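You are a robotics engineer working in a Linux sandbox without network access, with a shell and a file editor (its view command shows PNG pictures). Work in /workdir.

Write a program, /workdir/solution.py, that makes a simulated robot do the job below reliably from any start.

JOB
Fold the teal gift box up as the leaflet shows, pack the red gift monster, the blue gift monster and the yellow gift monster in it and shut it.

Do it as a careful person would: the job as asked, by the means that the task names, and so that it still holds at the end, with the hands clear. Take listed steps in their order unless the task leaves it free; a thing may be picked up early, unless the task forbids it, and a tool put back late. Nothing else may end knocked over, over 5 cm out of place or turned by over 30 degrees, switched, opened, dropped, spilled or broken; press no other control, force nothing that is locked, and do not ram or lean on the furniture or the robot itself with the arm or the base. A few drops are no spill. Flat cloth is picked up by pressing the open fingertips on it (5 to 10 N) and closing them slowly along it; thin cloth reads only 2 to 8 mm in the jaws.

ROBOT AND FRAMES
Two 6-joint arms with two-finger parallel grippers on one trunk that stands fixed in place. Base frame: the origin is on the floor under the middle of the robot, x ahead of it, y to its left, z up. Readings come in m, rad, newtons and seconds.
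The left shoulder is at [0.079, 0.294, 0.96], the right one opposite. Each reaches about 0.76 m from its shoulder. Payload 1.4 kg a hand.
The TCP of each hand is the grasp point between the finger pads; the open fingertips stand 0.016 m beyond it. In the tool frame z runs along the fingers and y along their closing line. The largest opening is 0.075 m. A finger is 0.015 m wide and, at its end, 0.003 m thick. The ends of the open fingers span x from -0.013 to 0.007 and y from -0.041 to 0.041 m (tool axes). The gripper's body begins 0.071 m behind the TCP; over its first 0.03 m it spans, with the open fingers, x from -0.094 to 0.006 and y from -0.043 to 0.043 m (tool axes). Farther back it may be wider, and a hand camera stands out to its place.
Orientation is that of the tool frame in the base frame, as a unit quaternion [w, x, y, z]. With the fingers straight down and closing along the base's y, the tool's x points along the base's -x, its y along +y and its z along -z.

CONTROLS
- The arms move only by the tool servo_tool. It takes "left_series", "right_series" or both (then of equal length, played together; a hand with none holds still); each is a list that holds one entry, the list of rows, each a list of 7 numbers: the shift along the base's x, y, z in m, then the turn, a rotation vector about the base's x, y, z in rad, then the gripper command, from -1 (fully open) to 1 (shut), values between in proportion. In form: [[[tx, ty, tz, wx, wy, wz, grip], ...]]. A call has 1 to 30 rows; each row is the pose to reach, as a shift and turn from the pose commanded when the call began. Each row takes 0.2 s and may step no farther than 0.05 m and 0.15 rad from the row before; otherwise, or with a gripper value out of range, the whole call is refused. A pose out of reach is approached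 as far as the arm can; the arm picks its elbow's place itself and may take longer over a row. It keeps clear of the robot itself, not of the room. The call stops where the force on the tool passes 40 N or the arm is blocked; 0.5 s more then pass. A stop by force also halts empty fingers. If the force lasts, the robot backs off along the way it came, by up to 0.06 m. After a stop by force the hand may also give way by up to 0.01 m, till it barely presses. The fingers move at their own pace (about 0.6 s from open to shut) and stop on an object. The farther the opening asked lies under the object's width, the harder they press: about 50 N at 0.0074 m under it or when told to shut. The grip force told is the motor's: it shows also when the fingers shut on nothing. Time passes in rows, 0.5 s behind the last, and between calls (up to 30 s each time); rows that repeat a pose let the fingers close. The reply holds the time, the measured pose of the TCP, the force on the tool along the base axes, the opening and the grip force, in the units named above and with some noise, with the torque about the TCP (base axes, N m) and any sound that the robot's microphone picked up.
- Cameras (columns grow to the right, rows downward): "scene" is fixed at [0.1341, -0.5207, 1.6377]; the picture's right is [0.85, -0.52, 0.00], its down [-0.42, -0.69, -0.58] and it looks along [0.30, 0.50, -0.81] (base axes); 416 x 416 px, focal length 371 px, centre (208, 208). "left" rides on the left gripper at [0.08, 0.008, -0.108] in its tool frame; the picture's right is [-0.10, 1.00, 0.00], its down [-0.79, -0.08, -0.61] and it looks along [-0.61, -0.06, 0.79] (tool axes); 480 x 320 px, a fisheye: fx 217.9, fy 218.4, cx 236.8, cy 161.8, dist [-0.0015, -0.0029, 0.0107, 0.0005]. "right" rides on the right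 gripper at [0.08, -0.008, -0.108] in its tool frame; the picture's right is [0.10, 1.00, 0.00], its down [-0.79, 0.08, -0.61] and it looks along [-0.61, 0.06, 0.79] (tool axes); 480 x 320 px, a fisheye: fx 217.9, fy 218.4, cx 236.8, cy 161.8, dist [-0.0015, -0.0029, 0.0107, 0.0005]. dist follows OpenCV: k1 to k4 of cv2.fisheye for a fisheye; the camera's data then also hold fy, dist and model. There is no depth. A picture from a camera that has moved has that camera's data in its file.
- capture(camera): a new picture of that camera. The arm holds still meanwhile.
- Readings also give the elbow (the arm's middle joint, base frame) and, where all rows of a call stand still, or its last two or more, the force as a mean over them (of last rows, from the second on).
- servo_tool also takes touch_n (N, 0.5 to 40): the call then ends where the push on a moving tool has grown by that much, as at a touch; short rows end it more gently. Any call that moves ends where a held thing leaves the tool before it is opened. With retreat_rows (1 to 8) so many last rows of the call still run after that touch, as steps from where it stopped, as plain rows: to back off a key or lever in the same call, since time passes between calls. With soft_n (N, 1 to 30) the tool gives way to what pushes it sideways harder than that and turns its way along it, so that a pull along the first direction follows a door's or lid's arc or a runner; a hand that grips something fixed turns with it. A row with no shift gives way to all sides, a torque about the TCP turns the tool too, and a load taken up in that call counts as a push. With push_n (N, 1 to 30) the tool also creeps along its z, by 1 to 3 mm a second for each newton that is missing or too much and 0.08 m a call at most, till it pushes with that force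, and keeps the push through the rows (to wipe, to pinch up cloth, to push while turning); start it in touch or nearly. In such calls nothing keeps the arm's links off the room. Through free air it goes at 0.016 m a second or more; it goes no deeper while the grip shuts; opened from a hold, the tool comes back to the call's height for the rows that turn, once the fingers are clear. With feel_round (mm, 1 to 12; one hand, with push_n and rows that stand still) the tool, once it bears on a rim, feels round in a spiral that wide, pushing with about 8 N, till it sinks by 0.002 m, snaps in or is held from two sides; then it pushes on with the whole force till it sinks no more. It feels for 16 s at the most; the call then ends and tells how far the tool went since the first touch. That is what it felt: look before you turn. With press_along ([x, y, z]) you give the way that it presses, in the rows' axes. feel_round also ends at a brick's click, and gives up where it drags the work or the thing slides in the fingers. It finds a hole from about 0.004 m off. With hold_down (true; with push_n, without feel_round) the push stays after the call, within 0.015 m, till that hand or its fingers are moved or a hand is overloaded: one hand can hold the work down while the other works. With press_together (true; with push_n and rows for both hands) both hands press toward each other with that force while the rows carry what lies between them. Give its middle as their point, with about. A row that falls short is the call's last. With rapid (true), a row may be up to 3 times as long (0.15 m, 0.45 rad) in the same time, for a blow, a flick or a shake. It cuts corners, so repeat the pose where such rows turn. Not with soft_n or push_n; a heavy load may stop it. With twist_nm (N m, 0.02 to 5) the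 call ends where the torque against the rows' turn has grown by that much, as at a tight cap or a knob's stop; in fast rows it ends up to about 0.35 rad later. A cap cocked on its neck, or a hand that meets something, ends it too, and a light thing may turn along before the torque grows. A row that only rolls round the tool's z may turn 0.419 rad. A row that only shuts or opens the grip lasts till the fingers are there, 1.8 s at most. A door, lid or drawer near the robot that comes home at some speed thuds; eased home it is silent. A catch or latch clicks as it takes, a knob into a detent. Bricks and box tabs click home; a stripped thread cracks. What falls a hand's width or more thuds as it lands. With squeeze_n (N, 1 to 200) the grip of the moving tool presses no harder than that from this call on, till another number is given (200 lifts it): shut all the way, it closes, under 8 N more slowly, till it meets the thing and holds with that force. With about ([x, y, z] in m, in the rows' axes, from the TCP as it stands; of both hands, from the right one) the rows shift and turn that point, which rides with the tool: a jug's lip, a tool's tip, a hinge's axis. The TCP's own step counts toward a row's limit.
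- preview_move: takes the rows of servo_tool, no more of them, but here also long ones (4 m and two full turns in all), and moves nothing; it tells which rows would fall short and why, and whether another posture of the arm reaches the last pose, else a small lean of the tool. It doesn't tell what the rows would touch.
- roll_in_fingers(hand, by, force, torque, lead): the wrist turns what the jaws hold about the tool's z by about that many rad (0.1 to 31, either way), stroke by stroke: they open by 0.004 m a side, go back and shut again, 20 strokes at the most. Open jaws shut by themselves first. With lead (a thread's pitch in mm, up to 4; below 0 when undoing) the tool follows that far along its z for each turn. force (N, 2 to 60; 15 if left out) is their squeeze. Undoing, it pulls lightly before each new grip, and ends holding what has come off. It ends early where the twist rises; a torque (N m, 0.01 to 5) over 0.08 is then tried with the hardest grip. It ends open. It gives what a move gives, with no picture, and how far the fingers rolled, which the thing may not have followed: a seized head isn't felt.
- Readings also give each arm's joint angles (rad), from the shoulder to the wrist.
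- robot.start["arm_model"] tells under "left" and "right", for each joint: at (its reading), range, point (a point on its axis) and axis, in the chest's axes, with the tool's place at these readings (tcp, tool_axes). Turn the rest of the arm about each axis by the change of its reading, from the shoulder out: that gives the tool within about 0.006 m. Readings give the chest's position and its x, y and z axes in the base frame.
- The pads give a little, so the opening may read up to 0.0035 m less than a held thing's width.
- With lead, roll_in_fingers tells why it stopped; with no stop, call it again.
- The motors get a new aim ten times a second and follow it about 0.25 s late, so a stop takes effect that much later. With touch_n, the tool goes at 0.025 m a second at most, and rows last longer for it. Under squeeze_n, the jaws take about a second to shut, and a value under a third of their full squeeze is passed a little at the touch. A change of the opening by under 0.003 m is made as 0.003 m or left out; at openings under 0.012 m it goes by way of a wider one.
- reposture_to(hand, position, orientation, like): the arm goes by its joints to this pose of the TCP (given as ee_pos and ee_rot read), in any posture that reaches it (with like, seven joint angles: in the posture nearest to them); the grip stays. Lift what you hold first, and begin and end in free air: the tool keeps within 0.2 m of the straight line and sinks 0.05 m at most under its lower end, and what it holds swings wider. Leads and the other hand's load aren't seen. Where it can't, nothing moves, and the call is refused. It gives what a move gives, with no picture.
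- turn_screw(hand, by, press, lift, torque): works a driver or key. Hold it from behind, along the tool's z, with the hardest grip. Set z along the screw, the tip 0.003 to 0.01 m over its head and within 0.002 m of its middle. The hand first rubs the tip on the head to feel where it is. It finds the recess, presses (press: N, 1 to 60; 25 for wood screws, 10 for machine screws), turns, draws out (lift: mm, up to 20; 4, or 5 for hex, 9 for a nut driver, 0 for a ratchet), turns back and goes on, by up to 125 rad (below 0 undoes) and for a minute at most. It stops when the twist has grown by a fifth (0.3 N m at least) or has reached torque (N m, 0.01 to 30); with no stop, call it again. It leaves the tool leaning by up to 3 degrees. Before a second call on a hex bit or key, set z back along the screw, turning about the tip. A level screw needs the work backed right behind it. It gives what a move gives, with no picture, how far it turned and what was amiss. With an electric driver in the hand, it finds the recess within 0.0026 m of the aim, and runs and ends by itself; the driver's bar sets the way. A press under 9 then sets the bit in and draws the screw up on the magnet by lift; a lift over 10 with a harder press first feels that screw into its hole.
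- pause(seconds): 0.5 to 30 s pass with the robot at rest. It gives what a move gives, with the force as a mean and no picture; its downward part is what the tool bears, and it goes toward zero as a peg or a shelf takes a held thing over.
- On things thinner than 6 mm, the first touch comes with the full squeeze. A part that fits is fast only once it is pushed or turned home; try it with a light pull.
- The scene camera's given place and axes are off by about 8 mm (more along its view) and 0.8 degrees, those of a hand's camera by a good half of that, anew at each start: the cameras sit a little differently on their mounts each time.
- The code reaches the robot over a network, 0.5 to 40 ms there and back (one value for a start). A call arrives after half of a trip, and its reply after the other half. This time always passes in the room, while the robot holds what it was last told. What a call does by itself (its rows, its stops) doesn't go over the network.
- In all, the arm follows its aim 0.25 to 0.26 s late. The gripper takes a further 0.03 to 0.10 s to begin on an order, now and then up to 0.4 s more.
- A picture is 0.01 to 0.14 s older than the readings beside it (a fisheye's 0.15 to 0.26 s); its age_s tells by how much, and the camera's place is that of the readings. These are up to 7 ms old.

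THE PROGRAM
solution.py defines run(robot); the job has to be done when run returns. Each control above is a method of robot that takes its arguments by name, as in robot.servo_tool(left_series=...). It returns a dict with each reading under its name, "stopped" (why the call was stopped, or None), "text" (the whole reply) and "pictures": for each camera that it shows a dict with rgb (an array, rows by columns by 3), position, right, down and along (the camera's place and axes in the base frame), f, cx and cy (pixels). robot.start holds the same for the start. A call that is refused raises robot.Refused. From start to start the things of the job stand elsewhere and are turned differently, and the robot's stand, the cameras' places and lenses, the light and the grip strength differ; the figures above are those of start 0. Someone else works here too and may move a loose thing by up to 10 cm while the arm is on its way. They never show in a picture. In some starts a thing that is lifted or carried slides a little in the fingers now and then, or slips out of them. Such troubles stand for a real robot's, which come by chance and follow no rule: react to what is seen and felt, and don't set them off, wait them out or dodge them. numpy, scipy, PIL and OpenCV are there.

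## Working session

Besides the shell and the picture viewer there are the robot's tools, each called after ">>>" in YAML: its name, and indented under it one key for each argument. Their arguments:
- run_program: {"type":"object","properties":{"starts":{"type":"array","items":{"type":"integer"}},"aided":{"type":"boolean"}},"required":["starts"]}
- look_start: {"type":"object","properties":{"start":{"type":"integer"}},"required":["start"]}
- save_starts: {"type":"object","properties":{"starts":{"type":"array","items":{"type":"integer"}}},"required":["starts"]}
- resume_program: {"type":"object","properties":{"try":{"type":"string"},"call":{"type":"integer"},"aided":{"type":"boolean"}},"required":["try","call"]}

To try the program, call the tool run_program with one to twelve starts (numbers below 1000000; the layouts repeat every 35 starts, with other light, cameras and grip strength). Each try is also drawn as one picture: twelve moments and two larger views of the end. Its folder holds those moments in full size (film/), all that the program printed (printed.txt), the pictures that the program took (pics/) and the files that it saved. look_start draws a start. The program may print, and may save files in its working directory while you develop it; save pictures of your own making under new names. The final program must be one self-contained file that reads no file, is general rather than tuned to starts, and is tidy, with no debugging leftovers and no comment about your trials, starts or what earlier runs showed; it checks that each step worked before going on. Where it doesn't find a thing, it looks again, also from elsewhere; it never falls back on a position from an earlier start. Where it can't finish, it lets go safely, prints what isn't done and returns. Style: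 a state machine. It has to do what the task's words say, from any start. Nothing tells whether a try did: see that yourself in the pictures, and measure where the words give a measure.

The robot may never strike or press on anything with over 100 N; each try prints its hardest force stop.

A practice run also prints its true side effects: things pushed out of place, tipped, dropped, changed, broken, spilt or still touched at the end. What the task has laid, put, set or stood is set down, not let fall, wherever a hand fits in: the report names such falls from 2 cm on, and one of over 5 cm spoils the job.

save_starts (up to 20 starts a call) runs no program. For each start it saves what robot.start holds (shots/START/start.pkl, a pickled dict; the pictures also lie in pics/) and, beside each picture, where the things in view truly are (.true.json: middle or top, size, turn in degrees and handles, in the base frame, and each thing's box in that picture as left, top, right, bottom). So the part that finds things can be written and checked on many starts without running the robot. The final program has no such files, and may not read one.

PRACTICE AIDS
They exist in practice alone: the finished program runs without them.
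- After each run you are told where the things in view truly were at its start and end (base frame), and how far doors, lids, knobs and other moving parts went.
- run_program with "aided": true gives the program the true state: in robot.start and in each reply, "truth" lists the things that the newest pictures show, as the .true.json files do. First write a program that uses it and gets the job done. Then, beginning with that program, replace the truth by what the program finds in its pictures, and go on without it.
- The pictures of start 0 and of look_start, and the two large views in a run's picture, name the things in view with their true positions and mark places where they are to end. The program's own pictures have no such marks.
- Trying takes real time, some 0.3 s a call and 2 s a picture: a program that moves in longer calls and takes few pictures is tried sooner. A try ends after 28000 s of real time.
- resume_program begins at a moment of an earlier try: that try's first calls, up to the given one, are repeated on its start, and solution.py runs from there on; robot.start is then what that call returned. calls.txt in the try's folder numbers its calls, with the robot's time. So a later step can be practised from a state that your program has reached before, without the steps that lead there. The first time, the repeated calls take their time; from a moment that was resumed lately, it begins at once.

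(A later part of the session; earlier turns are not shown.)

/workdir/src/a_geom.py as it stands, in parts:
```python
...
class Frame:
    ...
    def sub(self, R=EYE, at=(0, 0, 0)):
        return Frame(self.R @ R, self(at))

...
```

```bash
cd /workdir; cat > s.sh <<'E'
#!/bin/sh
# summary of a run: states, halts, looks
for d in /workdir/runs/$1*; do echo "#### $d"; grep -E "^==|HALT|ODD|LOOK|Error|CALIB" $d/out.txt | awk '/^== END/{print;next} /^==/{sub(/ after call/,"@"); sub(/ t=.*/,""); printf "%s ",$0; next} {print}' | sed 's/ t0 / /' | cut -c1-${2:-200}; done
E
chmod +x s.sh; ./s.sh 078 170
```

```text
#### /workdir/runs/078_start10
== survey@ 0  19 LOOK [  4.4 -14.5  -1.9] 131445 0  | box [414 123 741] -71 
== push@ 19  28 LOOK [  5.9 -14.6  -2.5] 134051 68  | box [410 149 742] -78 
== study@ 28  43 CALIBRATED [  6.5 -14.5  -2.5] 0 0  | 
 46 LOOK [  7.2 -14.6  -2.6] 130244 85  | box [410 149 742] -78 
== raise_sides@ 46  69 LOOK [  5.7 -14.8  -2. ] 116487 45 LS:51/47 | box [405 146 741] -79 LS=47 RS=47
== press_side left@ 69  82 LOOK [  7.2 -13.6  -2. ] 114871 77  | box [406 148 741] -79 LS=85 LFE=-38 LBE=-38 RS=47
== press_side right@ 82  96 LOOK [  7.6 -14.4  -2. ] 104213 60  | box [409 146 741] -79 LS=85 LFE=-38 LBE=-38 RS=87 RFE=-36 RBE=-36
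== fold_ear left front@ 96 108 LOOK [  8.6 -14.9  -2.2] 102851 193  | box [410 149 741] -79 LS=86 LFE=94 LBE=-38 RS=87 RFE=-35 RBE=-36
== fold_ear left back@ 108 120 LOOK [  7.6 -14.3  -2.3] 101713 178  | box [412 152 741] -79 LS=86 LFE=94 LBE=92 RS=87 RFE=-35 RBE=-36
== fold_ear right front@ 120    HALT 123 the box is not as it was
129 LOOK [  7.6 -13.8  -2.2] 103000 114  | box [412 152 741] -79 LS=86 LFE=94 LBE=92 RS=87 RFE=-35 RBE=-36
== fold_ear right front@ 129    HALT 132 the box is not as it was
138 LOOK [  8.7 -14.   -2.2] 103282 85  | box [412 152 741] -79 LS=86 LFE=94 LBE=92 RS=87 RFE=-35 RBE=-36
== fold_ear right front@ 138 == END ('fold_ear', 'right', 'front') after call 138 t=183.6 real=351 cpu=16 box [412 152 741] -79 LS=86 LFE=94 LBE=92 RS=87 RFE=-35 RBE=-36
#### /workdir/runs/078_start13
== survey@ 0  19 LOOK [-6.1 -3.8  0.2] 133347 0  | box [441  59 741] -70 
== push@ 19  28 LOOK [-6.5 -3.2  0.3] 132047 3  | box [424 137 742] -85 
== study@ 28  43 CALIBRATED [-5.9  2.3  0.9] 0 0  | 
 46 LOOK [-5.7  1.9  0.8] 129846 11  | box [424 137 742] -85 
== raise_sides@ 46  69 LOOK [-3.5  2.2 -0.1] 117737 11  | box [421 131 742] -85 LS=47 RS=46
== press_side left@ 69  82 LOOK [-3.7  3.   0.7] 112923 8  | box [423 133 741] -86 LS=85 LFE=-36 LBE=-36 RS=46
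== press_side right@ 82  95 LOOK [-4.2  2.4 -0. ] 104655 88  | box [424 131 741] -85 LS=85 LFE=-36 LBE=-36 RS=86 RFE=-36 RBE=-36
== fold_ear left front@ 95 107 LOOK [-3.3  2.2  0.9] 103592 94  | box [426 135 741] -86 LS=85 LFE=94 LBE=-36 RS=86 RFE=-36 RBE=-36
== fold_ear left back@ 107 119 LOOK [-2.2  2.4  0.8] 102923 70  | box [427 136 741] -86 LS=86 LFE=94 LBE=92 RS=86 RFE=-36 RBE=-36
== fold_ear right front@ 119 131 LOOK [-3.2  2.4  0.8] 100844 0  | box [428 135 741] -86 LS=86 LFE=94 LBE=92 RS=86 RFE=94 RBE=-36
== fold_ear right back@ 131 143 LOOK [-3.4  2.   0.3] 97648 0 RBE:100/94 | box [429 133 741] -86 LS=86 LFE=94 LBE=92 RS=87 RFE=93 RBE=94
== tip_forward@ 143 151 LOOK [-2.8  1.6  0.7] 98399 0 RBE:100/94 | box [431 125 742] -85 FW=19 LS=86 LFE=93 LBE=92 RS=87 RFE=92 RBE=94
== front_wall@ 151 172 LOOK [-3.5  1.8  0.9] 91752 0 RBE:100/94 | box [433 128 741] -85 FW=90 WT=78 IW=101 LS=89 LFE=90? LBE=91 RS=89 RFE=90 RBE=94
== seat@ 172    ODD 176 {'heard': 'click, click'}
180 LOOK [-4.   1.9  0.9] 91648 0 RBE:100/94 | box [433 128 742] -85 FW=90 WT=81 IW=98 LS=89 LFE=90? LBE=91 RS=89 RFE=90 RBE=94
== drag@ 180 189 LOOK [-2.   2.1  0.1] 92067 0 RBE:100/94 | box [345 124 742] -89 FW=90 WT=81 IW=98 LS=91 LFE=90? LBE=91 RS=89 RFE=90 RBE=94
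== raise_wing left@ 189 201 LOOK [-3.2  1.3  0.6] 89395 0 RBE:100/94 | box [340 128 742] -90 FW=90 WT=81 IW=98 LS=91 LFE=90? LBE=91 LLW=45 RS=92 RFE=90 RBE=94
== press_wing left@ 201 212 LOOK [-3.3  1.3  0.7] 89085 0 RBE:101/94 | box [340 129 742] -90 FW=90 WT=81 IW=98 LS=91 LFE=90? LBE=91 LLW=95 RS=92 RFE=90 RBE=94
== raise_wing right@ 212 224 LOOK [-5.4  2.6  0. ] 86752 0 RBE:101/94 | box [337 126 742] -90 FW=90 WT=81 IW=98 LS=91 LFE=90? LBE=91 LLW=95 RS=92 RFE=90 RBE=94 RLW=44
== press_wing right@ 224 235 LOOK [-4.6  2.5  0.1] 86006 0 LBE:96/91 RBE:101/94 RLW:101/96 | box [337 126 742] -90 FW=90 WT=81 IW=98 LS=91 LFE=90? LBE=91 LLW=95 RS=92 RFE
== drag@ 235 244 LOOK [-3.5  3.1 -0. ] 98703 0 LBE:96/91 RS:96/92 | box [416  41 741] -9 FW=90 WT=81 IW=98 LS=92 LFE=90? LBE=91 LLW=95 RS=92 RFE=90 RBE=94? RLW=96?
== drag@ 244 253 LOOK [-3.4  3.   0.8] 99120 0 LBE:96/91 RS:96/92 | box [420  35 742] -9 FW=90 WT=81 IW=98 LS=92 LFE=90? LBE=91 LLW=94 RS=92 RFE=90 RBE=94? RLW=96?
== back_wall@ 253 262 LOOK [-3.3  1.9  0.3] 102138 0 LBE:96/90 RLW:101/96 | box [424  32 741] -9 FW=90 WT=82 IW=98 BW=31 LS=92 LFE=90? LBE=90 LLW=94 RS=92? RFE=90 RBE=92?
== drag@ 262    HALT 266 the left hand cannot reach [315.  53. 782.]
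272 LOOK [-2.7  2.4  0. ] 96449 0 LBE:96/90 RLW:101/96 | box [429  29 741] -9 FW=90 WT=82 IW=98 BW=30 LS=92 LFE=90? LBE=90 LLW=94 RS=92? RFE=90 RBE=92? RLW=96
== drag@ 272 281 LOOK [-2.8  2.6  0.1] 98670 0 LBE:96/90 RLW:101/96 | box [419  28 741] -9 FW=90 WT=82 IW=98 BW=30 LS=92 LFE=90? LBE=90 LLW=94 RS=92? RFE=90 RBE=92? RLW=9
== drag@ 281 290 LOOK [-3.2  2.6  0.7] 98655 0 LBE:96/90 RS:97/92 RLW:101/96 | box [417  25 741] -10 FW=90 WT=82 IW=98 BW=30? LS=92 LFE=90? LBE=90 LLW=94 RS=92 RFE=90 RBE
== drag@ 290    HALT 294 the left hand cannot reach [315.  53. 782.]
300 LOOK [-2.1  1.7  0.7] 98114 0 LBE:96/90 RLW:101/96 | box [422  22 741] -11 FW=90 WT=82 IW=98 BW=30 LS=92 LFE=90? LBE=90 LLW=94 RS=92? RFE=90 RBE=92? RLW=96
== drag@ 300 309 LOOK [-3.3  2.5  1.1] 97987 0 LBE:96/90 RLW:101/96 | box [418  24 741] -10 FW=90 WT=82 IW=98 BW=30 LS=92 LFE=90? LBE=90 LLW=94 RS=92? RFE=90 RBE=92? RLW=
== drag@ 309 318 LOOK [-3.2  1.4  0.5] 98436 0 LBE:96/90 RS:97/92 RLW:101/96 | box [418  22 741] -10 FW=90 WT=82 IW=98 BW=30? LS=92 LFE=90? LBE=90 LLW=94 RS=92 RFE=90 RBE
== drag@ 318 == END ('drag',) after call 318 t=518.9 real=973 cpu=31 box [418  22 741] -10 FW=90 WT=82 IW=98 BW=30? LS=92 LFE=90? LBE=90 LLW=94 RS=92 RFE=90 RBE=92? RLW=9
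#### /workdir/runs/078_start22
== survey@ 0  19 LOOK [12.7 -3.8  0.2] 172361 0  | box [342 158 741] 10 
== push@ 19  28 LOOK [12.8 -3.7  0. ] 175970 0  | box [375 286 742] 6 
== push@ 28  37 LOOK [14.3 -1.5  0.4] 144545 0 LBE:4/0 | box [269 325 742] -27 
== push@ 37  46 LOOK [13.6 -2.4 -0.6] 130600 0 LBE:5/0 | box [263 334 742] -29 
== push@ 46    HALT 46 neither hand can get at it
 51 LOOK [13.7 -2.2 -0.6] 130547 0 LS:5/0 LBE:5/0 LLW:4/0 | box [263 334 742] -29 
== push@ 51    HALT 51 neither hand can get at it
 56 LOOK [13.5 -2.4 -0.5] 128776 0 LS:6/0 LBE:5/0 LLW:5/0 | box [263 334 742] -29 
== push@ 56  65 LOOK [14.4 -2.4 -0.2] 146130 0 LBE:4/0 LLW:5/0 | box [265 361 742] -28 
== push@ 65  74 LOOK [13.7 -2.2  0.2] 138493 0 BW:4/0 LBE:4/0 LLW:6/0 | box [258 370 742] -32 
== push@ 74    HALT 74 neither hand can get at it
 79 LOOK [13.5 -2.5  0.1] 140205 0 BW:4/0 LBE:5/0 LLW:6/0 | box [258 370 742] -32 
== push@ 79    HALT 79 neither hand can get at it
 84 LOOK [12.8 -2.3  0.2] 137166 0 BW:4/0 LBE:5/0 LLW:6/0 | box [258 370 742] -32 
== push@ 84 == END ('push',) after call 84 t=147.2 real=249 cpu=40 box [258 370 742] -32 
#### /workdir/runs/078_start4
== survey@ 0  19 LOOK [ 7.6 -7.2 -1.4] 122283 0  | box [492 143 741] 66 
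== push@ 19  28 LOOK [12.2 -5.7 -1.3] 137878 337  | box [542 293 742] 16 
== push@ 28  37 LOOK [ 7.2 -5.1 -0.6] 161597 124  | box [477 165 742] -15 
== push@ 37  46 LOOK [ 7.  -5.4 -1.2] 144078 0  | box [413 219 742] -38 
== push@ 46  55 LOOK [ 6.2 -5.4 -1.3] 136827 109  | box [419 166 742] -61 
== push@ 55  64 LOOK [ 5.4 -4.9 -1.7] 133415 177  | box [419 139 742] -77 
== study@ 64  76 CALIBRATED [ 6.  -8.  -1.9] 0 0  | 
 79 LOOK [ 6.4 -7.1 -1.9] 129867 225  | box [419 139 742] -77 
== raise_sides@ 79 102 LOOK [ 4.9 -7.9 -2. ] 116158 193 RS:51/47 | box [417 140 742] -77 LS=46 RS=47
== press_side left@ 102 115 LOOK [ 6.4 -8.1 -1.1] 113687 209  | box [418 142 741] -78 LS=85 LFE=-37 LBE=-37 RS=47
== press_side right@ 115 129 LOOK [ 7.  -7.5 -0.9] 101173 217  | box [419 140 741] -78 LS=85 LFE=-37 LBE=-37 RS=83 RFE=-14 RBE=-14
== fold_ear left front@ 129 141 LOOK [ 8.  -7.2 -1.3] 103083 340 LFE:92/70 | box [422 145 741] -79 LS=85 LFE=70 LBE=-37 RS=83 RFE=-14 RBE=-14
== fold_ear left back@ 141 153 LOOK [ 7.  -8.7 -1.4] 99204 336 LFE:92/70 | box [423 147 741] -79 LS=86 LFE=70 LBE=92 RS=83 RFE=-14 RBE=-14
== fold_ear right front@ 153    HALT 156 the box is not as it was
162 LOOK [ 7.2 -7.7 -1.2] 101421 353 LFE:92/70 | box [423 147 741] -79 LS=86 LFE=70 LBE=92 RS=83 RFE=-14 RBE=-14
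== fold_ear right front@ 162    HALT 165 the box is not as it was
171 LOOK [ 7.2 -7.9 -1.2] 100737 293 LFE:92/70 | box [423 147 741] -79 LS=86 LFE=70 LBE=92 RS=83 RFE=-14 RBE=-14
== fold_ear right front@ 171 == END ('fold_ear', 'right', 'front') after call 171 t=261.8 real=489 cpu=31 box [423 147 741] -79 LS=86 LFE=70 LBE=92 RS=83 RFE=-14 RBE=-14
```

```bash
cd /workdir; ls; wc -l src/*.py; cat src/a_geom.py src/b_arm.py
```

```text
build.sh
dev.py
dry.py
ed.py
lg.py
o.sh
old
pics
runs
s.sh
sheet.py
shots
solution.py
src
start0
tmp
view.py
  107 src/a_geom.py
  263 src/b_arm.py
  122 src/c_box.py
  175 src/d_sight.py
  197 src/e_eyes.py
  125 src/f_table.py
  597 src/g_job.py
  106 src/z_dev.py
 1692 total
import re
from contextlib import suppress
from copy import copy
from itertools import accumulate, product

import cv2
import numpy as np
from scipy.ndimage import map_coordinates
from scipy.optimize import least_squares
from scipy.spatial import cKDTree
from scipy.spatial.transform import Rotation

# Lengths are in millimetres, angles in degrees and forces in newtons unless said otherwise.
TABLE = 740.0
EYE = np.eye(3)


class Halt(Exception):
    """A step cannot be carried on."""


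def sin(a):
    return np.sin(np.radians(a))


def cos(a):
    return np.cos(np.radians(a))


def wrap(a):
    return (a + 180) % 360 - 180


def norm(v):
    return np.linalg.norm(v, axis=-1)


def unit(v):
    return v / (norm(v)[..., None] + 1e-12)


def dot(a, b):
    return (a * b).sum(-1)


def expr(w):
    """Rotation matrix of a rotation vector in radians."""
    return cv2.Rodrigues(np.asarray(w, float))[0]


def logr(R):
    return Rotation.from_matrix(R).as_rotvec()


def rot(x=0.0, y=0.0, z=0.0):
    return expr(np.radians([x, y, z]))


def aim(tilt=0.0, pitch=0.0, roll=0.0, yaw=0.0):
    """Tool orientation in the box's axes. At zero the fingers point down and close along x, with the
    camera to the front; tilt swings them toward +x, pitch toward +y, roll turns the camera toward +x."""
    return rot(z=yaw) @ rot(y=-tilt) @ rot(x=pitch) @ rot(z=90 + roll) @ np.diag([-1.0, 1.0, -1.0])


class Frame:
    """A rigid frame."""

    def __init__(self, R=EYE, p=(0, 0, 0)):
        self.R, self.p = np.array(R, float), np.array(p, float)

    def __call__(self, points):
        return self.p + np.asarray(points, float) @ self.R.T

    def local(self, points):
        return (np.asarray(points, float) - self.p) @ self.R

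    def sub(self, R=EYE, at=(0, 0, 0)):
        return Frame(self.R @ R, self(at))

    def turned(self, R, about):
        return self.sub(R, about - R @ about)

    def __matmul__(self, other):
        return self.sub(other.R, other.p)

    def inverse(self):
        return Frame(self.R.T, -self.p @ self.R)

    def nudged(self, twist):
        """Shifted and turned (radians) along its own axes."""
        return self.sub(expr(twist[3:]), twist[:3])

    def twist_to(self, other):
        return np.r_[self.local(other.p), logr(self.R.T @ other.R)]


WORLD = Frame()


def on_table(x, y, yaw):
    return Frame(rot(z=yaw), (x, y, TABLE))


def placed(places, local):
    """Places on the table (x, y, yaw), from those given relative to other places."""
    (x, y, yaw), (u, v, turn) = np.moveaxis(places, -1, 0), np.moveaxis(local, -1, 0)
    return np.stack([x + cos(yaw) * u - sin(yaw) * v, y + sin(yaw) * u + cos(yaw) * v, yaw + turn], -1)


# ---------------------------------------------------------------- arms

JOINTS = [0, 1, 3, 4, 5, 6]
STIFFNESS = np.array([80, 80, 80, 10, 10, 10]) * 1e3    # N mm per radian
OPEN = 75.0
ELBOW_BENT = 0.4    # radians; a straighter elbow gains no reach
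MAX_LEAD = 125.0    # a command much farther from the tool than this counts as blocked


def meets_trunk(tool, margin=0):
    x, _, z = tool([(80, 0, -115), (0, 0, 0), (-20, 35, -90), (-20, -35, -90), (-44, 0, -170)]).T
    return np.any((x < 196 + margin) & (z < 878 + margin))


class Chain:
    """Kinematics of one arm; joint angles are in radians."""

    def __init__(self, model, chest):
        self.points = (np.array(model["point"])[JOINTS] + chest) * 1000
        axes = np.array(model["axis"])[JOINTS]
        self.axes = axes / norm(axes)[:, None]
        self.zero = np.array(model["at"])[JOINTS]
        self.low, self.high = np.array(model["range"])[JOINTS].T
        self.low[2] = ELBOW_BENT
        self.tool = Frame(expr(logr(np.array(model["tool_axes"]).T)), (np.array(model["tcp"]) + chest) * 1000)

    def links(self, q):
        """The tool's frame, and each joint's place and axis."""
        R, t, points, axes = EYE, np.zeros(3), np.empty((6, 3)), np.empty((6, 3))
        for i in range(6):
            points[i], axes[i] = R @ self.points[i] + t, R @ self.axes[i]
            R = R @ expr(self.axes[i] * (q[i] - self.zero[i]))
            t = points[i] - R @ self.points[i]
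        return Frame(R @ self.tool.R, R @ self.tool.p + t), points, axes

    def pose(self, q):
        return self.links(q)[0]

    def jacobian(self, q, point=(0, 0, 0)):
        tool, points, axes = self.links(q)
        return np.cross(axes, tool(point) - points).T

    def solve(self, goal, q, point=(0, 0, 0), margin=0.04):
        """Joint angles that bring this point of the tool to its goal, the tool leaning where it must.
        With them come the distance and the angle (degrees) that are left."""
        low, high, target = self.low + margin, self.high - margin, goal(point)
        for i in range(80):
            tool, points, axes = self.links(q)
            weight = 200 if i < 20 else 25
            e = np.r_[target - tool(point), weight * logr(goal.R @ tool.R.T)]
            J = np.vstack([np.cross(axes, tool(point) - points).T, weight * axes.T])
            pull = J.T @ e
            J = J * ~((q <= low) & (pull < 0) | (q >= high) & (pull > 0))
            dq = np.linalg.solve(J.T @ J + (1 + 0.05 * e @ e + 30 * norm(e[:3])) * np.eye(6), J.T @ e)
            if e @ e < 1e-4 or i > 20 and np.abs(dq).max() < 1e-4:
                break
            q = np.clip(q + dq * min(1, 0.4 / np.abs(dq).max()), low, high)
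        return q, norm(e[:3]), np.degrees(norm(e[3:]) / weight)


class Way:
    """A way-point: a point of the hand goes to `at` in `frame`, with the tool turned as R and pushing with `push`.
    `finger` picks that point: the middle of the tips (0), the tip on the tool's +y (1) or -y (-1) side."""

    def __init__(self, frame, at, R, gap=None, finger=0, push=(0, 0, 0), point=(0, 0, 16), step=40, turn=8, rows=1, stay=0, slack=10, margin=0):
        self.at, self.R, self.push = frame(at), frame.R @ R, frame.R @ np.array(push, float)
        self.gap, self.finger, self.point, self.margin = gap, finger, np.array(point, float), margin
        self.step, self.turn, self.rows, self.stay, self.slack = step, np.radians(turn), rows, stay, slack

    def offset(self, gap):
        return self.point + (0, self.finger * gap / 2, 0)

    def tool(self):
        return Frame(self.R, self.at - self.R @ self.offset(self.gap or 0))


class Arm:
    """One arm: its calibration, and commands that allow for its soft, rubbing joints."""

    def __init__(self, name, start):
        self.name, self.side = name, -1 if name == "left" else 1
        self.chain = Chain(start["arm_model"][name], start["chest position"])
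        self.shoulder = self.chain.points[0, :2]
        self.offset, self.reach = np.zeros(6), np.array([0, 0, -4.0])
        self.q, self.table = self.chain.zero, None
        self.read(start)
        self.gap = self.opening
        self.anchor()

    def read(self, reply):
        w, x, y, z = reply[self.name + "_ee_rot"]
        self.told = Frame(Rotation.from_quat([x, y, z, w]).as_matrix(), np.array(reply[self.name + "_ee_pos"]) * 1000)
        self.before, self.q = self.q, np.array(reply[self.name + "_joint angles"])[JOINTS]
        self.opening = reply[self.name + "_opening"] * 1000

    def anchor(self):
        """Take the measured pose as the commanded one, as the robot does after a stop."""
        self.sent, self.sent_q = self.told, self.q.copy()
        self.relax()

    def relax(self):
        """Give up the goal and any push; the next move begins where the tool is."""
        self.goal, self.push = self.q.copy(), np.zeros(3)
        self.sense, self.trim, self.load = np.zeros(6), np.zeros(6), np.zeros(6)

    def pose(self, q=None):
        """Where the tool truly is at these joint readings."""
        return self.chain.pose((self.q if q is None else q) + self.offset).sub(at=self.reach)

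    def solve(self, frame, q, point=(0, 0, 16)):
        q, miss, lean = self.chain.solve(frame.sub(at=-self.reach), q + self.offset, point + self.reach)
        return q - self.offset, miss, lean

    def friction(self, q):
        """How far each joint trails its command, in radians."""
        tool, points, _ = self.chain.links(q)
        centres = np.array([points[2], points[3], points[4], points[5] + 50 * tool.R[:, 2]])
        weight = (norm((centres - points[0])[:, :2]) - 20) @ [7.4, 7.4, 8.8, 6.9]
        return np.array([0.004, 3e-6 * weight, 0.019, 0.019, 0.015, 0.014])

    def plan(self, ways):
        """Rows of (joint angles, push, push's joint lead, gap) through the way-points."""
        q, push, gap, rows = self.goal, self.push, self.gap, []
        tool = self.pose(q)
        for way in ways:
            start, turn = tool(way.offset(gap)), logr(way.R @ tool.R.T)
            last_gap = gap if way.gap is None else way.gap
            n = int(max(way.rows, np.ceil(norm(way.at - start) / way.step), np.ceil(norm(turn) / way.turn)))
            for k in np.arange(1, n + 1) / n:
                R, g, f = expr(turn * k) @ tool.R, gap + (last_gap - gap) * k, push + (way.push - push) * k
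                target = Frame(R, start + (way.at - start) * k - R @ way.offset(g))
                q, miss, lean = self.solve(target, q, way.offset(g))
                if miss > 2 or lean > (way.slack if k == 1 else 30):
                    raise Halt(f"the {self.name} hand cannot reach {target.p.round()}")
                load = self.chain.jacobian(q, way.offset(g) + self.reach).T @ f / STIFFNESS
                load *= min(1, MAX_LEAD / max(norm(self.chain.jacobian(q) @ load), 1))
                share = next((share for share in (1, 0.8, 0.6) if not meets_trunk(self.chain.pose(q + share * load))), None)
                if share is None:
                    raise Halt(f"the {self.name} hand would meet the trunk at {target.p.round()}")
                if self.table and self.table.in_the_way(self.pose(q)(hand_points(g)), self.chain.links(q)[1], way.margin if k == 1 else min(0, way.margin)):
                    raise Halt(f"the {self.name} arm would come too near something at {target.p.round()}")
                load = share * load
                rows.append((q, f, load, g))
            rows += rows[-1:] * way.stay
            tool, push, gap = self.pose(q), way.push, last_gap
        return rows

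    def can(self, ways):
        try:
            return bool(self.plan(ways))
        except Halt:
            return False

    def command(self, q, push, load, gap):
        change = q - self.goal
        self.sense = np.clip(self.sense + change / 0.003, -1, 1)
        self.trim = self.trim * np.exp(-np.abs(change) / 0.15)
        self.goal, self.push, self.load, self.gap = q, push, load, gap
        return self.lead(q)

    def lead(self, q):
        return np.clip(q + self.sense * self.friction(q) + self.trim + self.load, self.chain.low + 0.01, self.chain.high - 0.01)

    def force(self, lag):
        """The push of the fingertips that this lag of the joints amounts to."""
        weights = 1 / self.friction(self.q).clip(0.008)
        J = (self.chain.jacobian(self.q, (0, 0, 16)) / STIFFNESS * weights).T
        return np.linalg.lstsq(J, lag * weights, rcond=None)[0]

    def observe(self, limit):
        """Take what the joints trail by, beyond their friction, into the next commands."""
        lag, rub, moved = self.sent_q - self.q - self.load, self.friction(self.q), self.q - self.before
        self.trim = np.where(np.abs(moved) > 0.002, lag - np.sign(moved) * rub, np.clip(self.trim, lag - rub, lag + rub))
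        self.trim *= min(1, limit / max(norm(self.force(self.trim)), 0.01))

    def follow(self, q, push, load, gap):
        self.goal, self.push, self.load, self.gap = q, push, load, gap
        self.sense = np.clip((q - self.q) / 0.003, -1, 1)
        return self.lead(q)

    def error(self):
        return self.pose(self.goal).p - self.pose().p


class Rig:
    """Both arms, moved together."""

    def __init__(self, robot):
        self.robot, self.reply, self.clicks = robot, robot.start, 0
        self.arms = self.left, self.right = Arm("left", robot.start), Arm("right", robot.start)

    def twin(self):
        """A copy that only plans its moves."""
        twin = copy(self)
        twin.robot, twin.arms = None, (copy(self.left), copy(self.right))
        twin.left, twin.right = twin.arms
        return twin

    def plans(self, paths):
        """The arms' rows, of one length."""
        plans = {arm: arm.plan(ways if isinstance(ways, list) else [ways]) or [(arm.goal, arm.push, arm.load, arm.gap)]
                 for arm, ways in paths.items()}
        return [{arm: plan[min(i, len(plan) - 1)] for arm, plan in plans.items()} for i in range(max(map(len, plans.values())))]

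    def move(self, paths, hold=0, laden=False):
        """Go through the way-points at one go."""
        steps = self.plans(paths)
        self.play([{arm: (arm.command(*row), row[3]) for arm, row in step.items()} for step in steps + steps[-1:] * hold], laden)

    def track(self, paths, limit=5):
        """Go row by row, and make up for whatever holds the hands back, up to `limit` newtons."""
        for step in self.plans(paths):
            for arm in step:
                arm.observe(limit)
            self.play([{arm: (arm.follow(*row), row[3]) for arm, row in step.items()}])

    def settle(self, *arms, within=1.5, tries=2, limit=2):
        for _ in range(tries):
            off = {arm: [] for arm in arms if norm(arm.error()) > within}
            if off:
                self.track(off, limit)

    def play(self, steps, laden=False):
        """Send rows of joint angles and gaps. Unless `laden`, it is no matter if something leaves the jaws."""
        if not self.robot:
            for arm in steps[-1]:
                arm.q, arm.opening = arm.goal, max(arm.gap, 2)
        while steps and self.robot:
            steps = self.in_short_rows(steps)
            done = self.send(steps[:30])
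            stop = self.reply["stopped"] or next((key for key in self.reply if " hand " in key), None)
            if stop and (laden or "left the tool" not in stop):
                raise Halt(f"the move was cut short ({stop})")
            steps = steps[done:]

    @staticmethod
    def in_short_rows(steps):
        rows, last = [], {arm: (arm.sent_q, arm.sent) for arm in steps[0]}
        for step in steps:
            for n in range(1, 60):
                parts = {arm: np.linspace(last[arm][0], q, n + 1)[1:] for arm, (q, _) in step.items()}
                poses = {arm: [last[arm][1]] + [arm.chain.pose(q) for q in part] for arm, part in parts.items()}
                if all(norm(a.p - b.p) < 48 and norm(logr(a.R @ b.R.T)) < 0.146 for p in poses.values() for a, b in zip(p, p[1:])):
                    break
            rows += [{arm: (parts[arm][i], step[arm][1]) for arm in step} for i in range(n)]
            last = {arm: (parts[arm][-1], poses[arm][-1]) for arm in step}
        return rows

    def send(self, rows):
        """One call of the robot; gives the number of rows that it got through."""
        def entry(arm, q, gap):
            pose = arm.chain.pose(q)
            return [*((pose.p - arm.sent.p) / 1000).tolist(), *logr(pose.R @ arm.sent.R.T).tolist(), float(np.clip(1 - 2 * gap / OPEN, -1, 1))]
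        self.reply = self.robot.servo_tool(**{arm.name + "_series": [[entry(arm, *row[arm]) for row in rows]] for arm in rows[0]})
        for arm in self.arms:
            arm.read(self.reply)
        self.clicks += str(self.reply.get("heard", "")).count("click")
        stop = re.search(r"row (\d+)", self.reply["stopped"] or "")
        for arm, (q, _) in rows[-1].items():
            arm.sent_q, arm.sent = (arm.q.copy(), arm.told) if stop else (q, arm.chain.pose(q))
        return max(1, int(stop[1]) - 1) if stop else len(rows)
```

```bash
cd /workdir; cat src/c_box.py src/d_sight.py
```

```text
# ---------------------------------------------------------------- the box

# Box axes: origin under the base's middle, +x to the right, +y toward the lid.
# Each panel is given on the flat blank: parent, a point of its crease, the way from the crease outward, outline.
CARD = 3.0
MID = CARD / 2


def both_halves(half):
    return half + [(-x, y) for x, y in reversed(half)]


def blank_panels():
    panels = {
        "base": (None, None, None, both_halves([(89, -74), (89, 74)])),
        "front wall": ("base", (0, -74), (0, -1), both_halves([(90, -123.5), (90, -74)])),
        "wall top": ("front wall", (0, -123.5), (0, -1), both_halves([(86, -130), (86, -123.5)])),
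        "inner wall": ("wall top", (0, -130), (0, -1),
                       both_halves([(33, -176), (33, -179), (66, -179), (66, -176), (83, -176), (85.5, -130)])),
        "back wall": ("base", (0, 74), (0, 1), both_halves([(88.5, 74), (88.5, 123)])),
        "lid": ("back wall", (0, 123), (0, 1), both_halves([(84.5, 123), (84.5, 261)])),
        "lid flap": ("lid", (0, 261), (0, 1), both_halves([(79, 261), (68, 301)]))}
    right = {
        "side": ("base", (89, 0), (1, 0), [(89, -71), (138, -71), (138, 71), (89, 71)]),
        "front ear": ("side", (114, -71), (0, -1), [(92, -71), (92, -129), (126, -129), (136, -109), (136.5, -71)]),
        "back ear": ("side", (114, 71), (0, 1), [(92.5, 71), (136.5, 71), (136, 107), (126, 127), (92.5, 127)]),
        "lid wing": ("lid", (84.5, 190), (1, 0),
                     [(84.5, 129), (93, 132), (104, 142), (115, 156), (125.5, 175), (125.5, 238), (84.5, 254)])}
    for s, hand in (-1, "left "), (1, "right "):
        for name, (parent, pivot, out, outline) in right.items():
            panels[hand + name] = (hand + parent if parent == "side" else parent, (s * pivot[0], pivot[1]),
                                   (s * out[0], out[1]), [(s * x, y) for x, y in outline[::s]])
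    return panels


PANELS = blank_panels()
CREASES = [name for name in PANELS if name != "base"]


def rim_points(outline):
    """Points a few millimetres apart along an outline, and its direction there."""
    corners = np.c_[outline, np.full(len(outline), MID)]
    points, along = [], []
    for a, b in zip(corners, np.roll(corners, -1, 0)):
        n = int(norm(b - a) // 5) + 1
        points += list(a + (b - a) * (np.arange(n)[:, None] + 0.5) / n)
        along += [unit(b - a)] * n
    turn = np.sign(cv2.contourArea(np.float32(outline), True))
    return np.array(points), np.array(along) * turn


def lineage(name):
    return [] if name == "base" else lineage(PANELS[name][0]) + [name]


RIMS = [rim_points(panel[3]) for panel in PANELS.values()]
RIM_PANEL = np.concatenate([np.full(len(points), i) for i, (points, _) in enumerate(RIMS)])
MOVED_BY = np.array([[name in lineage(panel) for name in CREASES] for panel in PANELS])


MIDDLE_OF_BLANK, FRICTION_RADIUS = np.array([0, 55, 0]), 145


def blank_pushes():
    """The ways to push the flat blank with a fingertip, from its notches and edges. For each: where the tip comes down,
    where it meets the card, and the blank's places as the tip goes on in even steps."""
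    nooks = [(92, -135, 135, 45), (104, 135, 205, 50), (86, 263, 222, 30), (132, 205, 180, 0), (20, -183, 90, 0), (50, -185, 90, 0),
             (15, 307, 270, 0), (45, 307, 270, 0), *((144, y, 180, 0) for y in (-85, -30, 15, 55, 90))]
    pushes = []
    for (x, y, inward, cone), s in product(nooks, (-1, 1)):
        tip = np.array([s * x, y, 0])
        for angle in np.unique(inward + cone * np.linspace(-1, 1, 5)):
            arm, shift = tip - MIDDLE_OF_BLANK, np.array([s * cos(angle), sin(angle), 0])
            spin = np.cross(arm, shift) / FRICTION_RADIUS ** 2
            step = (shift - np.cross(spin, MIDDLE_OF_BLANK) + np.degrees(spin)) / norm(shift + np.cross(spin, arm))
            places = list(accumulate([5 * step] * 63, placed, initial=np.zeros(3)))
            pushes.append((tip - 22 * np.array([s * cos(inward), sin(inward), 0]), tip, places[::3]))
    return map(np.array, zip(*pushes))


LANDINGS, CONTACTS, PUSHED = blank_pushes()


class Box:
    """The box's place on the table and the angle of each crease."""

    def __init__(self, x, y, yaw, angles=None):
        self.place = np.array([x, y, wrap(yaw)], float)
        self.angles = {name: 0.0 for name in CREASES} | (angles or {})
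        self.frame = on_table(*self.place)
        self.frames = {"base": self.frame}

    def bent(self, angles):
        return Box(*self.place, self.angles | angles)

    def moved(self, place):
        return Box(*place, self.angles)

    def panel(self, name, angle=None):
        """The frame that takes points of the flat blank to where this panel has them."""
        if angle is None:
            if name not in self.frames:
                self.frames[name] = self.panel(name, self.angles[name])
            return self.frames[name]
        parent, pivot, out, _ = PANELS[name]
        return self.panel(parent).turned(rot(out[1] * angle, -out[0] * angle), np.array([*pivot, MID]))

    def rim(self):
        """Points along all panels' edges."""
        return np.vstack([self.panel(name)(points) for name, (points, _) in zip(PANELS, RIMS)])

    def rim_axes(self):
        """At each of those points, the edge's direction and the panel's normal."""
        along = np.vstack([along @ self.panel(name).R.T for name, (_, along) in zip(PANELS, RIMS)])
        return along, np.array([self.panel(name).R[:, 2] for name in PANELS])[RIM_PANEL]

    def hinges(self):
        """A point on each crease and its axis."""
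        creases = [(self.panel(parent), pivot, out) for parent, pivot, out, _ in map(PANELS.get, CREASES)]
        return np.array([(F((*pivot, MID)), F.R @ (out[1], -out[0], 0)) for F, pivot, out in creases]).transpose(1, 0, 2)


# ---------------------------------------------------------------- seeing the box

def disc(radius):
    return cv2.getStructuringElement(cv2.MORPH_ELLIPSE, (2 * radius + 1,) * 2)


def at_pixels(image, uv):
    """The image's values at these pixels; zero outside."""
    u, v = np.moveaxis(np.rint(uv).astype(int), -1, 0)
    inside = (u >= 0) & (v >= 0) & (u < image.shape[1]) & (v < image.shape[0])
    return image[v * inside, u * inside] * inside


class Picture:
    """A picture with its lens and camera frame, sorted into teal card, bare table and the rest."""

    def __init__(self, data):
        self.given = self.camera = Frame(expr(logr(np.array([data["right"], data["down"], data["along"]]).T)), np.array(data["position"]) * 1000)
        self.focal, self.centre = np.array([data["f"], data.get("fy", data["f"])]), np.array([data["cx"], data["cy"]]) - 0.5
        self.lens = np.r_[data["dist"][::-1], 1] if "dist" in data else None
        self.rgb = cv2.GaussianBlur(np.float32(data["rgb"]), (0, 0), 0.7)
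        r, g, b = np.moveaxis(self.rgb, -1, 0)
        teal = (g - r > 6 + 0.13 * g) & (b - g < 0.55 * (g - r)) & (b - r > 0.4 * (g - r))
        self.teal = cv2.morphologyEx(np.uint8(teal), cv2.MORPH_OPEN, disc(1))
        self.wood = np.uint8((r - b > 8 + 0.16 * r) & (b > 0.25 * r) & (g > 0.58 * r) | (r > 240) & (r - b > 10))
        self.evidence = np.int8(self.teal) - np.int8(self.wood)
        self.find_outline((g + b) / 2 - r)

    def bare(self):
        """The table's pixels, without those of white things in warm light."""
        r, _, b = np.moveaxis(self.rgb, -1, 0)
        warmth = (r - b) / (r + 1)
        usual = np.median(np.r_[warmth[(self.wood > 0) & (r < 245)], 0.3])
        return (self.wood > 0) & np.where(r < 245, warmth > 0.7 * usual, r - b > 30)

    def pixels(self, local):
        """Where points given in the camera's frame are in the picture."""
        across, depth = local[..., :2], local[..., 2]
        if self.lens is None:
            return self.centre + self.focal * across / depth.clip(1e-3)[..., None]
        off = norm(across) + 1e-9
        angle = np.arctan2(off, depth).clip(0, 1.5)
        return self.centre + self.focal * across * (angle * np.polyval(self.lens, angle ** 2) / off)[..., None]

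    def rays(self, uv):
        across = (uv - self.centre) / self.focal
        off = norm(across) + 1e-9
        angle = np.arctan(off) if self.lens is None else off
        for _ in range(0 if self.lens is None else 6):
            angle = off / np.polyval(self.lens, angle ** 2)
        return np.concatenate([across * (np.sin(angle) / off)[..., None], np.cos(angle)[..., None]], -1)

    def project(self, points):
        return self.pixels(self.camera.local(points))

    def on_level(self, uv, z):
        rays = self.rays(uv) @ self.camera.R.T
        return self.camera.p + rays * ((z - self.camera.p[2]) / rays[..., 2].clip(None, -1e-3))[..., None]

    def find_outline(self, tealness):
        """The rays along the border between card and table, with their outward normals."""
        solid = cv2.morphologyEx(self.teal, cv2.MORPH_CLOSE, disc(2))
        uv = np.argwhere(solid > cv2.erode(solid, disc(1)))[::2, ::-1].astype(float)
        smooth = cv2.GaussianBlur(tealness, (0, 0), 1.2)
        out = -unit(np.stack([at_pixels(slope, uv) for slope in np.gradient(smooth)[::-1]], -1))
        keep = (at_pixels(self.wood, uv + 4 * out) & at_pixels(self.teal, uv - 2 * out)) > 0
        uv, out = uv[keep], out[keep]
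        steps = np.arange(-2.5, 3.1, 0.5)
        profile = map_coordinates(tealness, (uv[:, None] + steps[:, None] * out[:, None]).T[::-1], order=1, mode="nearest").T
        fall = -np.diff(profile)
        fall = (fall - 0.4 * fall.max(1, keepdims=True)).clip(0) + 1e-6
        uv = uv + out * (fall @ (steps[1:] - 0.25) / fall.sum(1))[:, None]
        self.outline = self.rays(uv)
        self.outward = unit(self.rays(uv + out) - self.outline)

    def wedge_point(self, near):
        """The ray to the top of a wedge that shows about there against a plain ground, in a list; else an empty list."""
        u, v = corner = np.rint(self.pixels(near)).astype(int) - 9
        window = cv2.resize(self.rgb[v:v + 19, u:u + 19], None, fx=4, fy=4)
        ground, wedge = np.median(window[:8], (0, 1)), np.median(window[-8:, 28:48], (0, 1))
        share = (window - ground) @ (wedge - ground) / (norm(wedge - ground) ** 2 + 1)
        if norm(wedge - ground) < 50 or np.abs(share[:12]).max() > 0.3 or np.abs(share[:40, [0, -1]]).max() > 0.3:
            return []
        uv = np.argwhere(share > 0.5)[:, ::-1]
        top = uv[:, 1].min()
        return [self.rays(corner + (np.array([uv[uv[:, 1] < top + 8, 0].mean(), top]) - 1.5) / 4)]

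    def drawn(self, local):
        """The mask of a box whose rim points are given in the camera's frame."""
        mask, uv = np.zeros_like(self.teal), np.int32(self.pixels(local).clip(-2000, 2000) * 8)
        for i in range(len(PANELS)):
            cv2.fillPoly(mask, [uv[RIM_PANEL == i]], 1, shift=3)
        return mask

    def agreement(self, rim, camera=None):
        """The number of teal pixels that a box with this rim covers, less the table pixels that it covers."""
        return int((self.evidence * self.drawn((camera or self.camera).local(rim))).sum())

    def misfit(self, rim, camera):
        """The areas, in square millimetres, where the picture bears this box out and where it contradicts it."""
        mask = self.drawn(camera.local(rim))
        _, blobs = cv2.connectedComponents(self.teal)
        card = np.isin(blobs, blobs[(mask & self.teal) > 0])
        wrong = (card > cv2.dilate(mask, disc(2))).sum() + (cv2.erode(mask, disc(2)) & self.wood).sum()
        return np.array([(mask & self.teal).sum(), wrong]) * (norm(camera.p - rim.mean(0)) / self.focal[0]) ** 2

    def matches(self, camera, rim, along, normal, scale):
        """Pairs of a rim point on the box's silhouette and an outline ray. Gives the rim points' numbers, by how many
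        pixels they stand out, how that grows as they shift, and weights."""
        local, f = camera.local(rim), self.focal[0]
        far, along, normal = norm(local), along @ camera.R, normal @ camera.R
        out = unit(np.cross(local, along))
        out *= np.sign(dot(out, np.cross(along, normal)))[:, None]
        uv = self.pixels(local + out * np.maximum(5, 2.5 * far / f)[:, None])
        free = np.flatnonzero((at_pixels(1 - self.drawn(local), uv) > 0) & (local[:, 2] > 0.2 * far))
        if len(free) < 5 or len(self.outline) < 5:
            return np.zeros(0, int), np.zeros(0), np.zeros((0, 3)), np.zeros(0)
        ray, stiff = local / far[:, None], 6 + 2 * scale
        model, seen = np.c_[f * ray[free], stiff * out[free]], np.c_[f * self.outline, stiff * self.outward]
        i, j = free[cKDTree(model).query(seen)[1]], np.arange(len(seen))
        if scale > 2:
            shown = at_pixels(self.evidence, uv[free]) != 0
            i, j = np.r_[i, free[shown]], np.r_[j, cKDTree(seen).query(model[shown])[1]]
        apart = f * (ray[i] - self.outline[j])
        beyond = dot(apart, out[i]) + MID * np.abs(dot(out[i], normal[i])) * f / far[i]
        aside = (norm(apart - dot(apart, out[i])[:, None] * out[i]) - 3 * f / far[i]).clip(0)
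        weight = (dot(out[i], self.outward[j]) > 0.75) / (1 + (beyond ** 2 + aside ** 2) / (2 * scale) ** 2) ** 2
        return i, beyond, out[i] * (f / far[i])[:, None], weight


def fit_box(box, pictures, slack, shake, scales=(10, 7, 5, 3.5, 2.5, 1.7, 1.2, 0.9, 0.7, 0.7)):
    """Moves and bends the box till its silhouette lies on the pictures' outlines. `slack` is how far its place and
    angles, and `shake` how far the cameras (mm, degrees) may be off. Gives the box, and for each picture the camera's
    frame and how firmly the outline sets that."""
    n = 3 + len(CREASES)
    prior = 1 / np.r_[slack, np.tile(np.repeat([shake[0], np.radians(shake[1])], 3), len(pictures))] ** 2
    first, x = np.r_[box.place, [box.angles[name] for name in CREASES]], np.zeros(len(prior))
    for scale in scales:
        rim, axes, (pivots, hinges) = box.rim(), box.rim_axes(), box.hinges()
        H, pull, firmness = np.diag(prior), prior * x, []
        for k, picture in enumerate(pictures):
            own = slice(n + 6 * k, n + 6 * k + 6)
            camera = picture.camera.nudged(x[own])
            i, beyond, slope, weight = picture.matches(camera, rim, *axes, scale)
            J, world = np.zeros((len(i), len(x))), slope @ camera.R.T
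            J[:, :2], J[:, 2] = world[:, :2], np.radians(np.cross(rim[i] - box.frame.p, world)[:, 2])
            J[:, 3:n] = np.radians(dot(np.cross(rim[i, None] - pivots, world[:, None]), hinges)) * MOVED_BY[RIM_PANEL[i]]
            J[:, own] = -np.c_[slope, np.cross(camera.local(rim[i]), slope)]
            weighted = J.T * weight / (1.5 + scale) ** 2
            H, pull = H + weighted @ J, pull + weighted @ beyond
            firmness.append(weighted[own] @ J[:, own])
        x -= np.linalg.solve(H, pull)
        box = Box(*(first + x[:n])[:3], dict(zip(CREASES, (first + x[:n])[3:])))
    box.doubt = dict(zip(["x", "y", "yaw"] + CREASES, np.sqrt(np.diag(np.linalg.inv(H)))))
    return box, [picture.camera.nudged(twist) for picture, twist in zip(pictures, x[n:].reshape(-1, 6))], firmness


def search_box(box, pictures, reach, turn):
    """A few unlike places, within `reach` and `turn` of the box's own, where much of it falls on teal and little on bare table."""
    points = box.frame.local(box.rim())
    middles = np.array([points[RIM_PANEL == i].mean(0) for i in range(len(PANELS))])[RIM_PANEL]
    points = (points + 6 * unit(middles - points))[::9]
    steps = np.arange(-reach, reach + 1, 12)
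    shifts = np.stack(np.meshgrid(steps, steps, [0]), -1).reshape(-1, 3)
    found, best = [], []
    for yaw in box.place[2] + np.arange(-turn, turn + 1, 7.5):
        placed = on_table(*box.place[:2], yaw)(points) + shifts[:, None]
        score = sum(at_pixels(picture.evidence, picture.project(placed)).sum(1) for picture in pictures)
        found.append((score.max(), *(box.place + shifts[score.argmax()])[:2], yaw))
    for _, *place in sorted(found, reverse=True):
        if all(abs(wrap(place[2] - other.place[2])) > 25 for other in best):
            best.append(box.moved(place))
    return best[:3]
```

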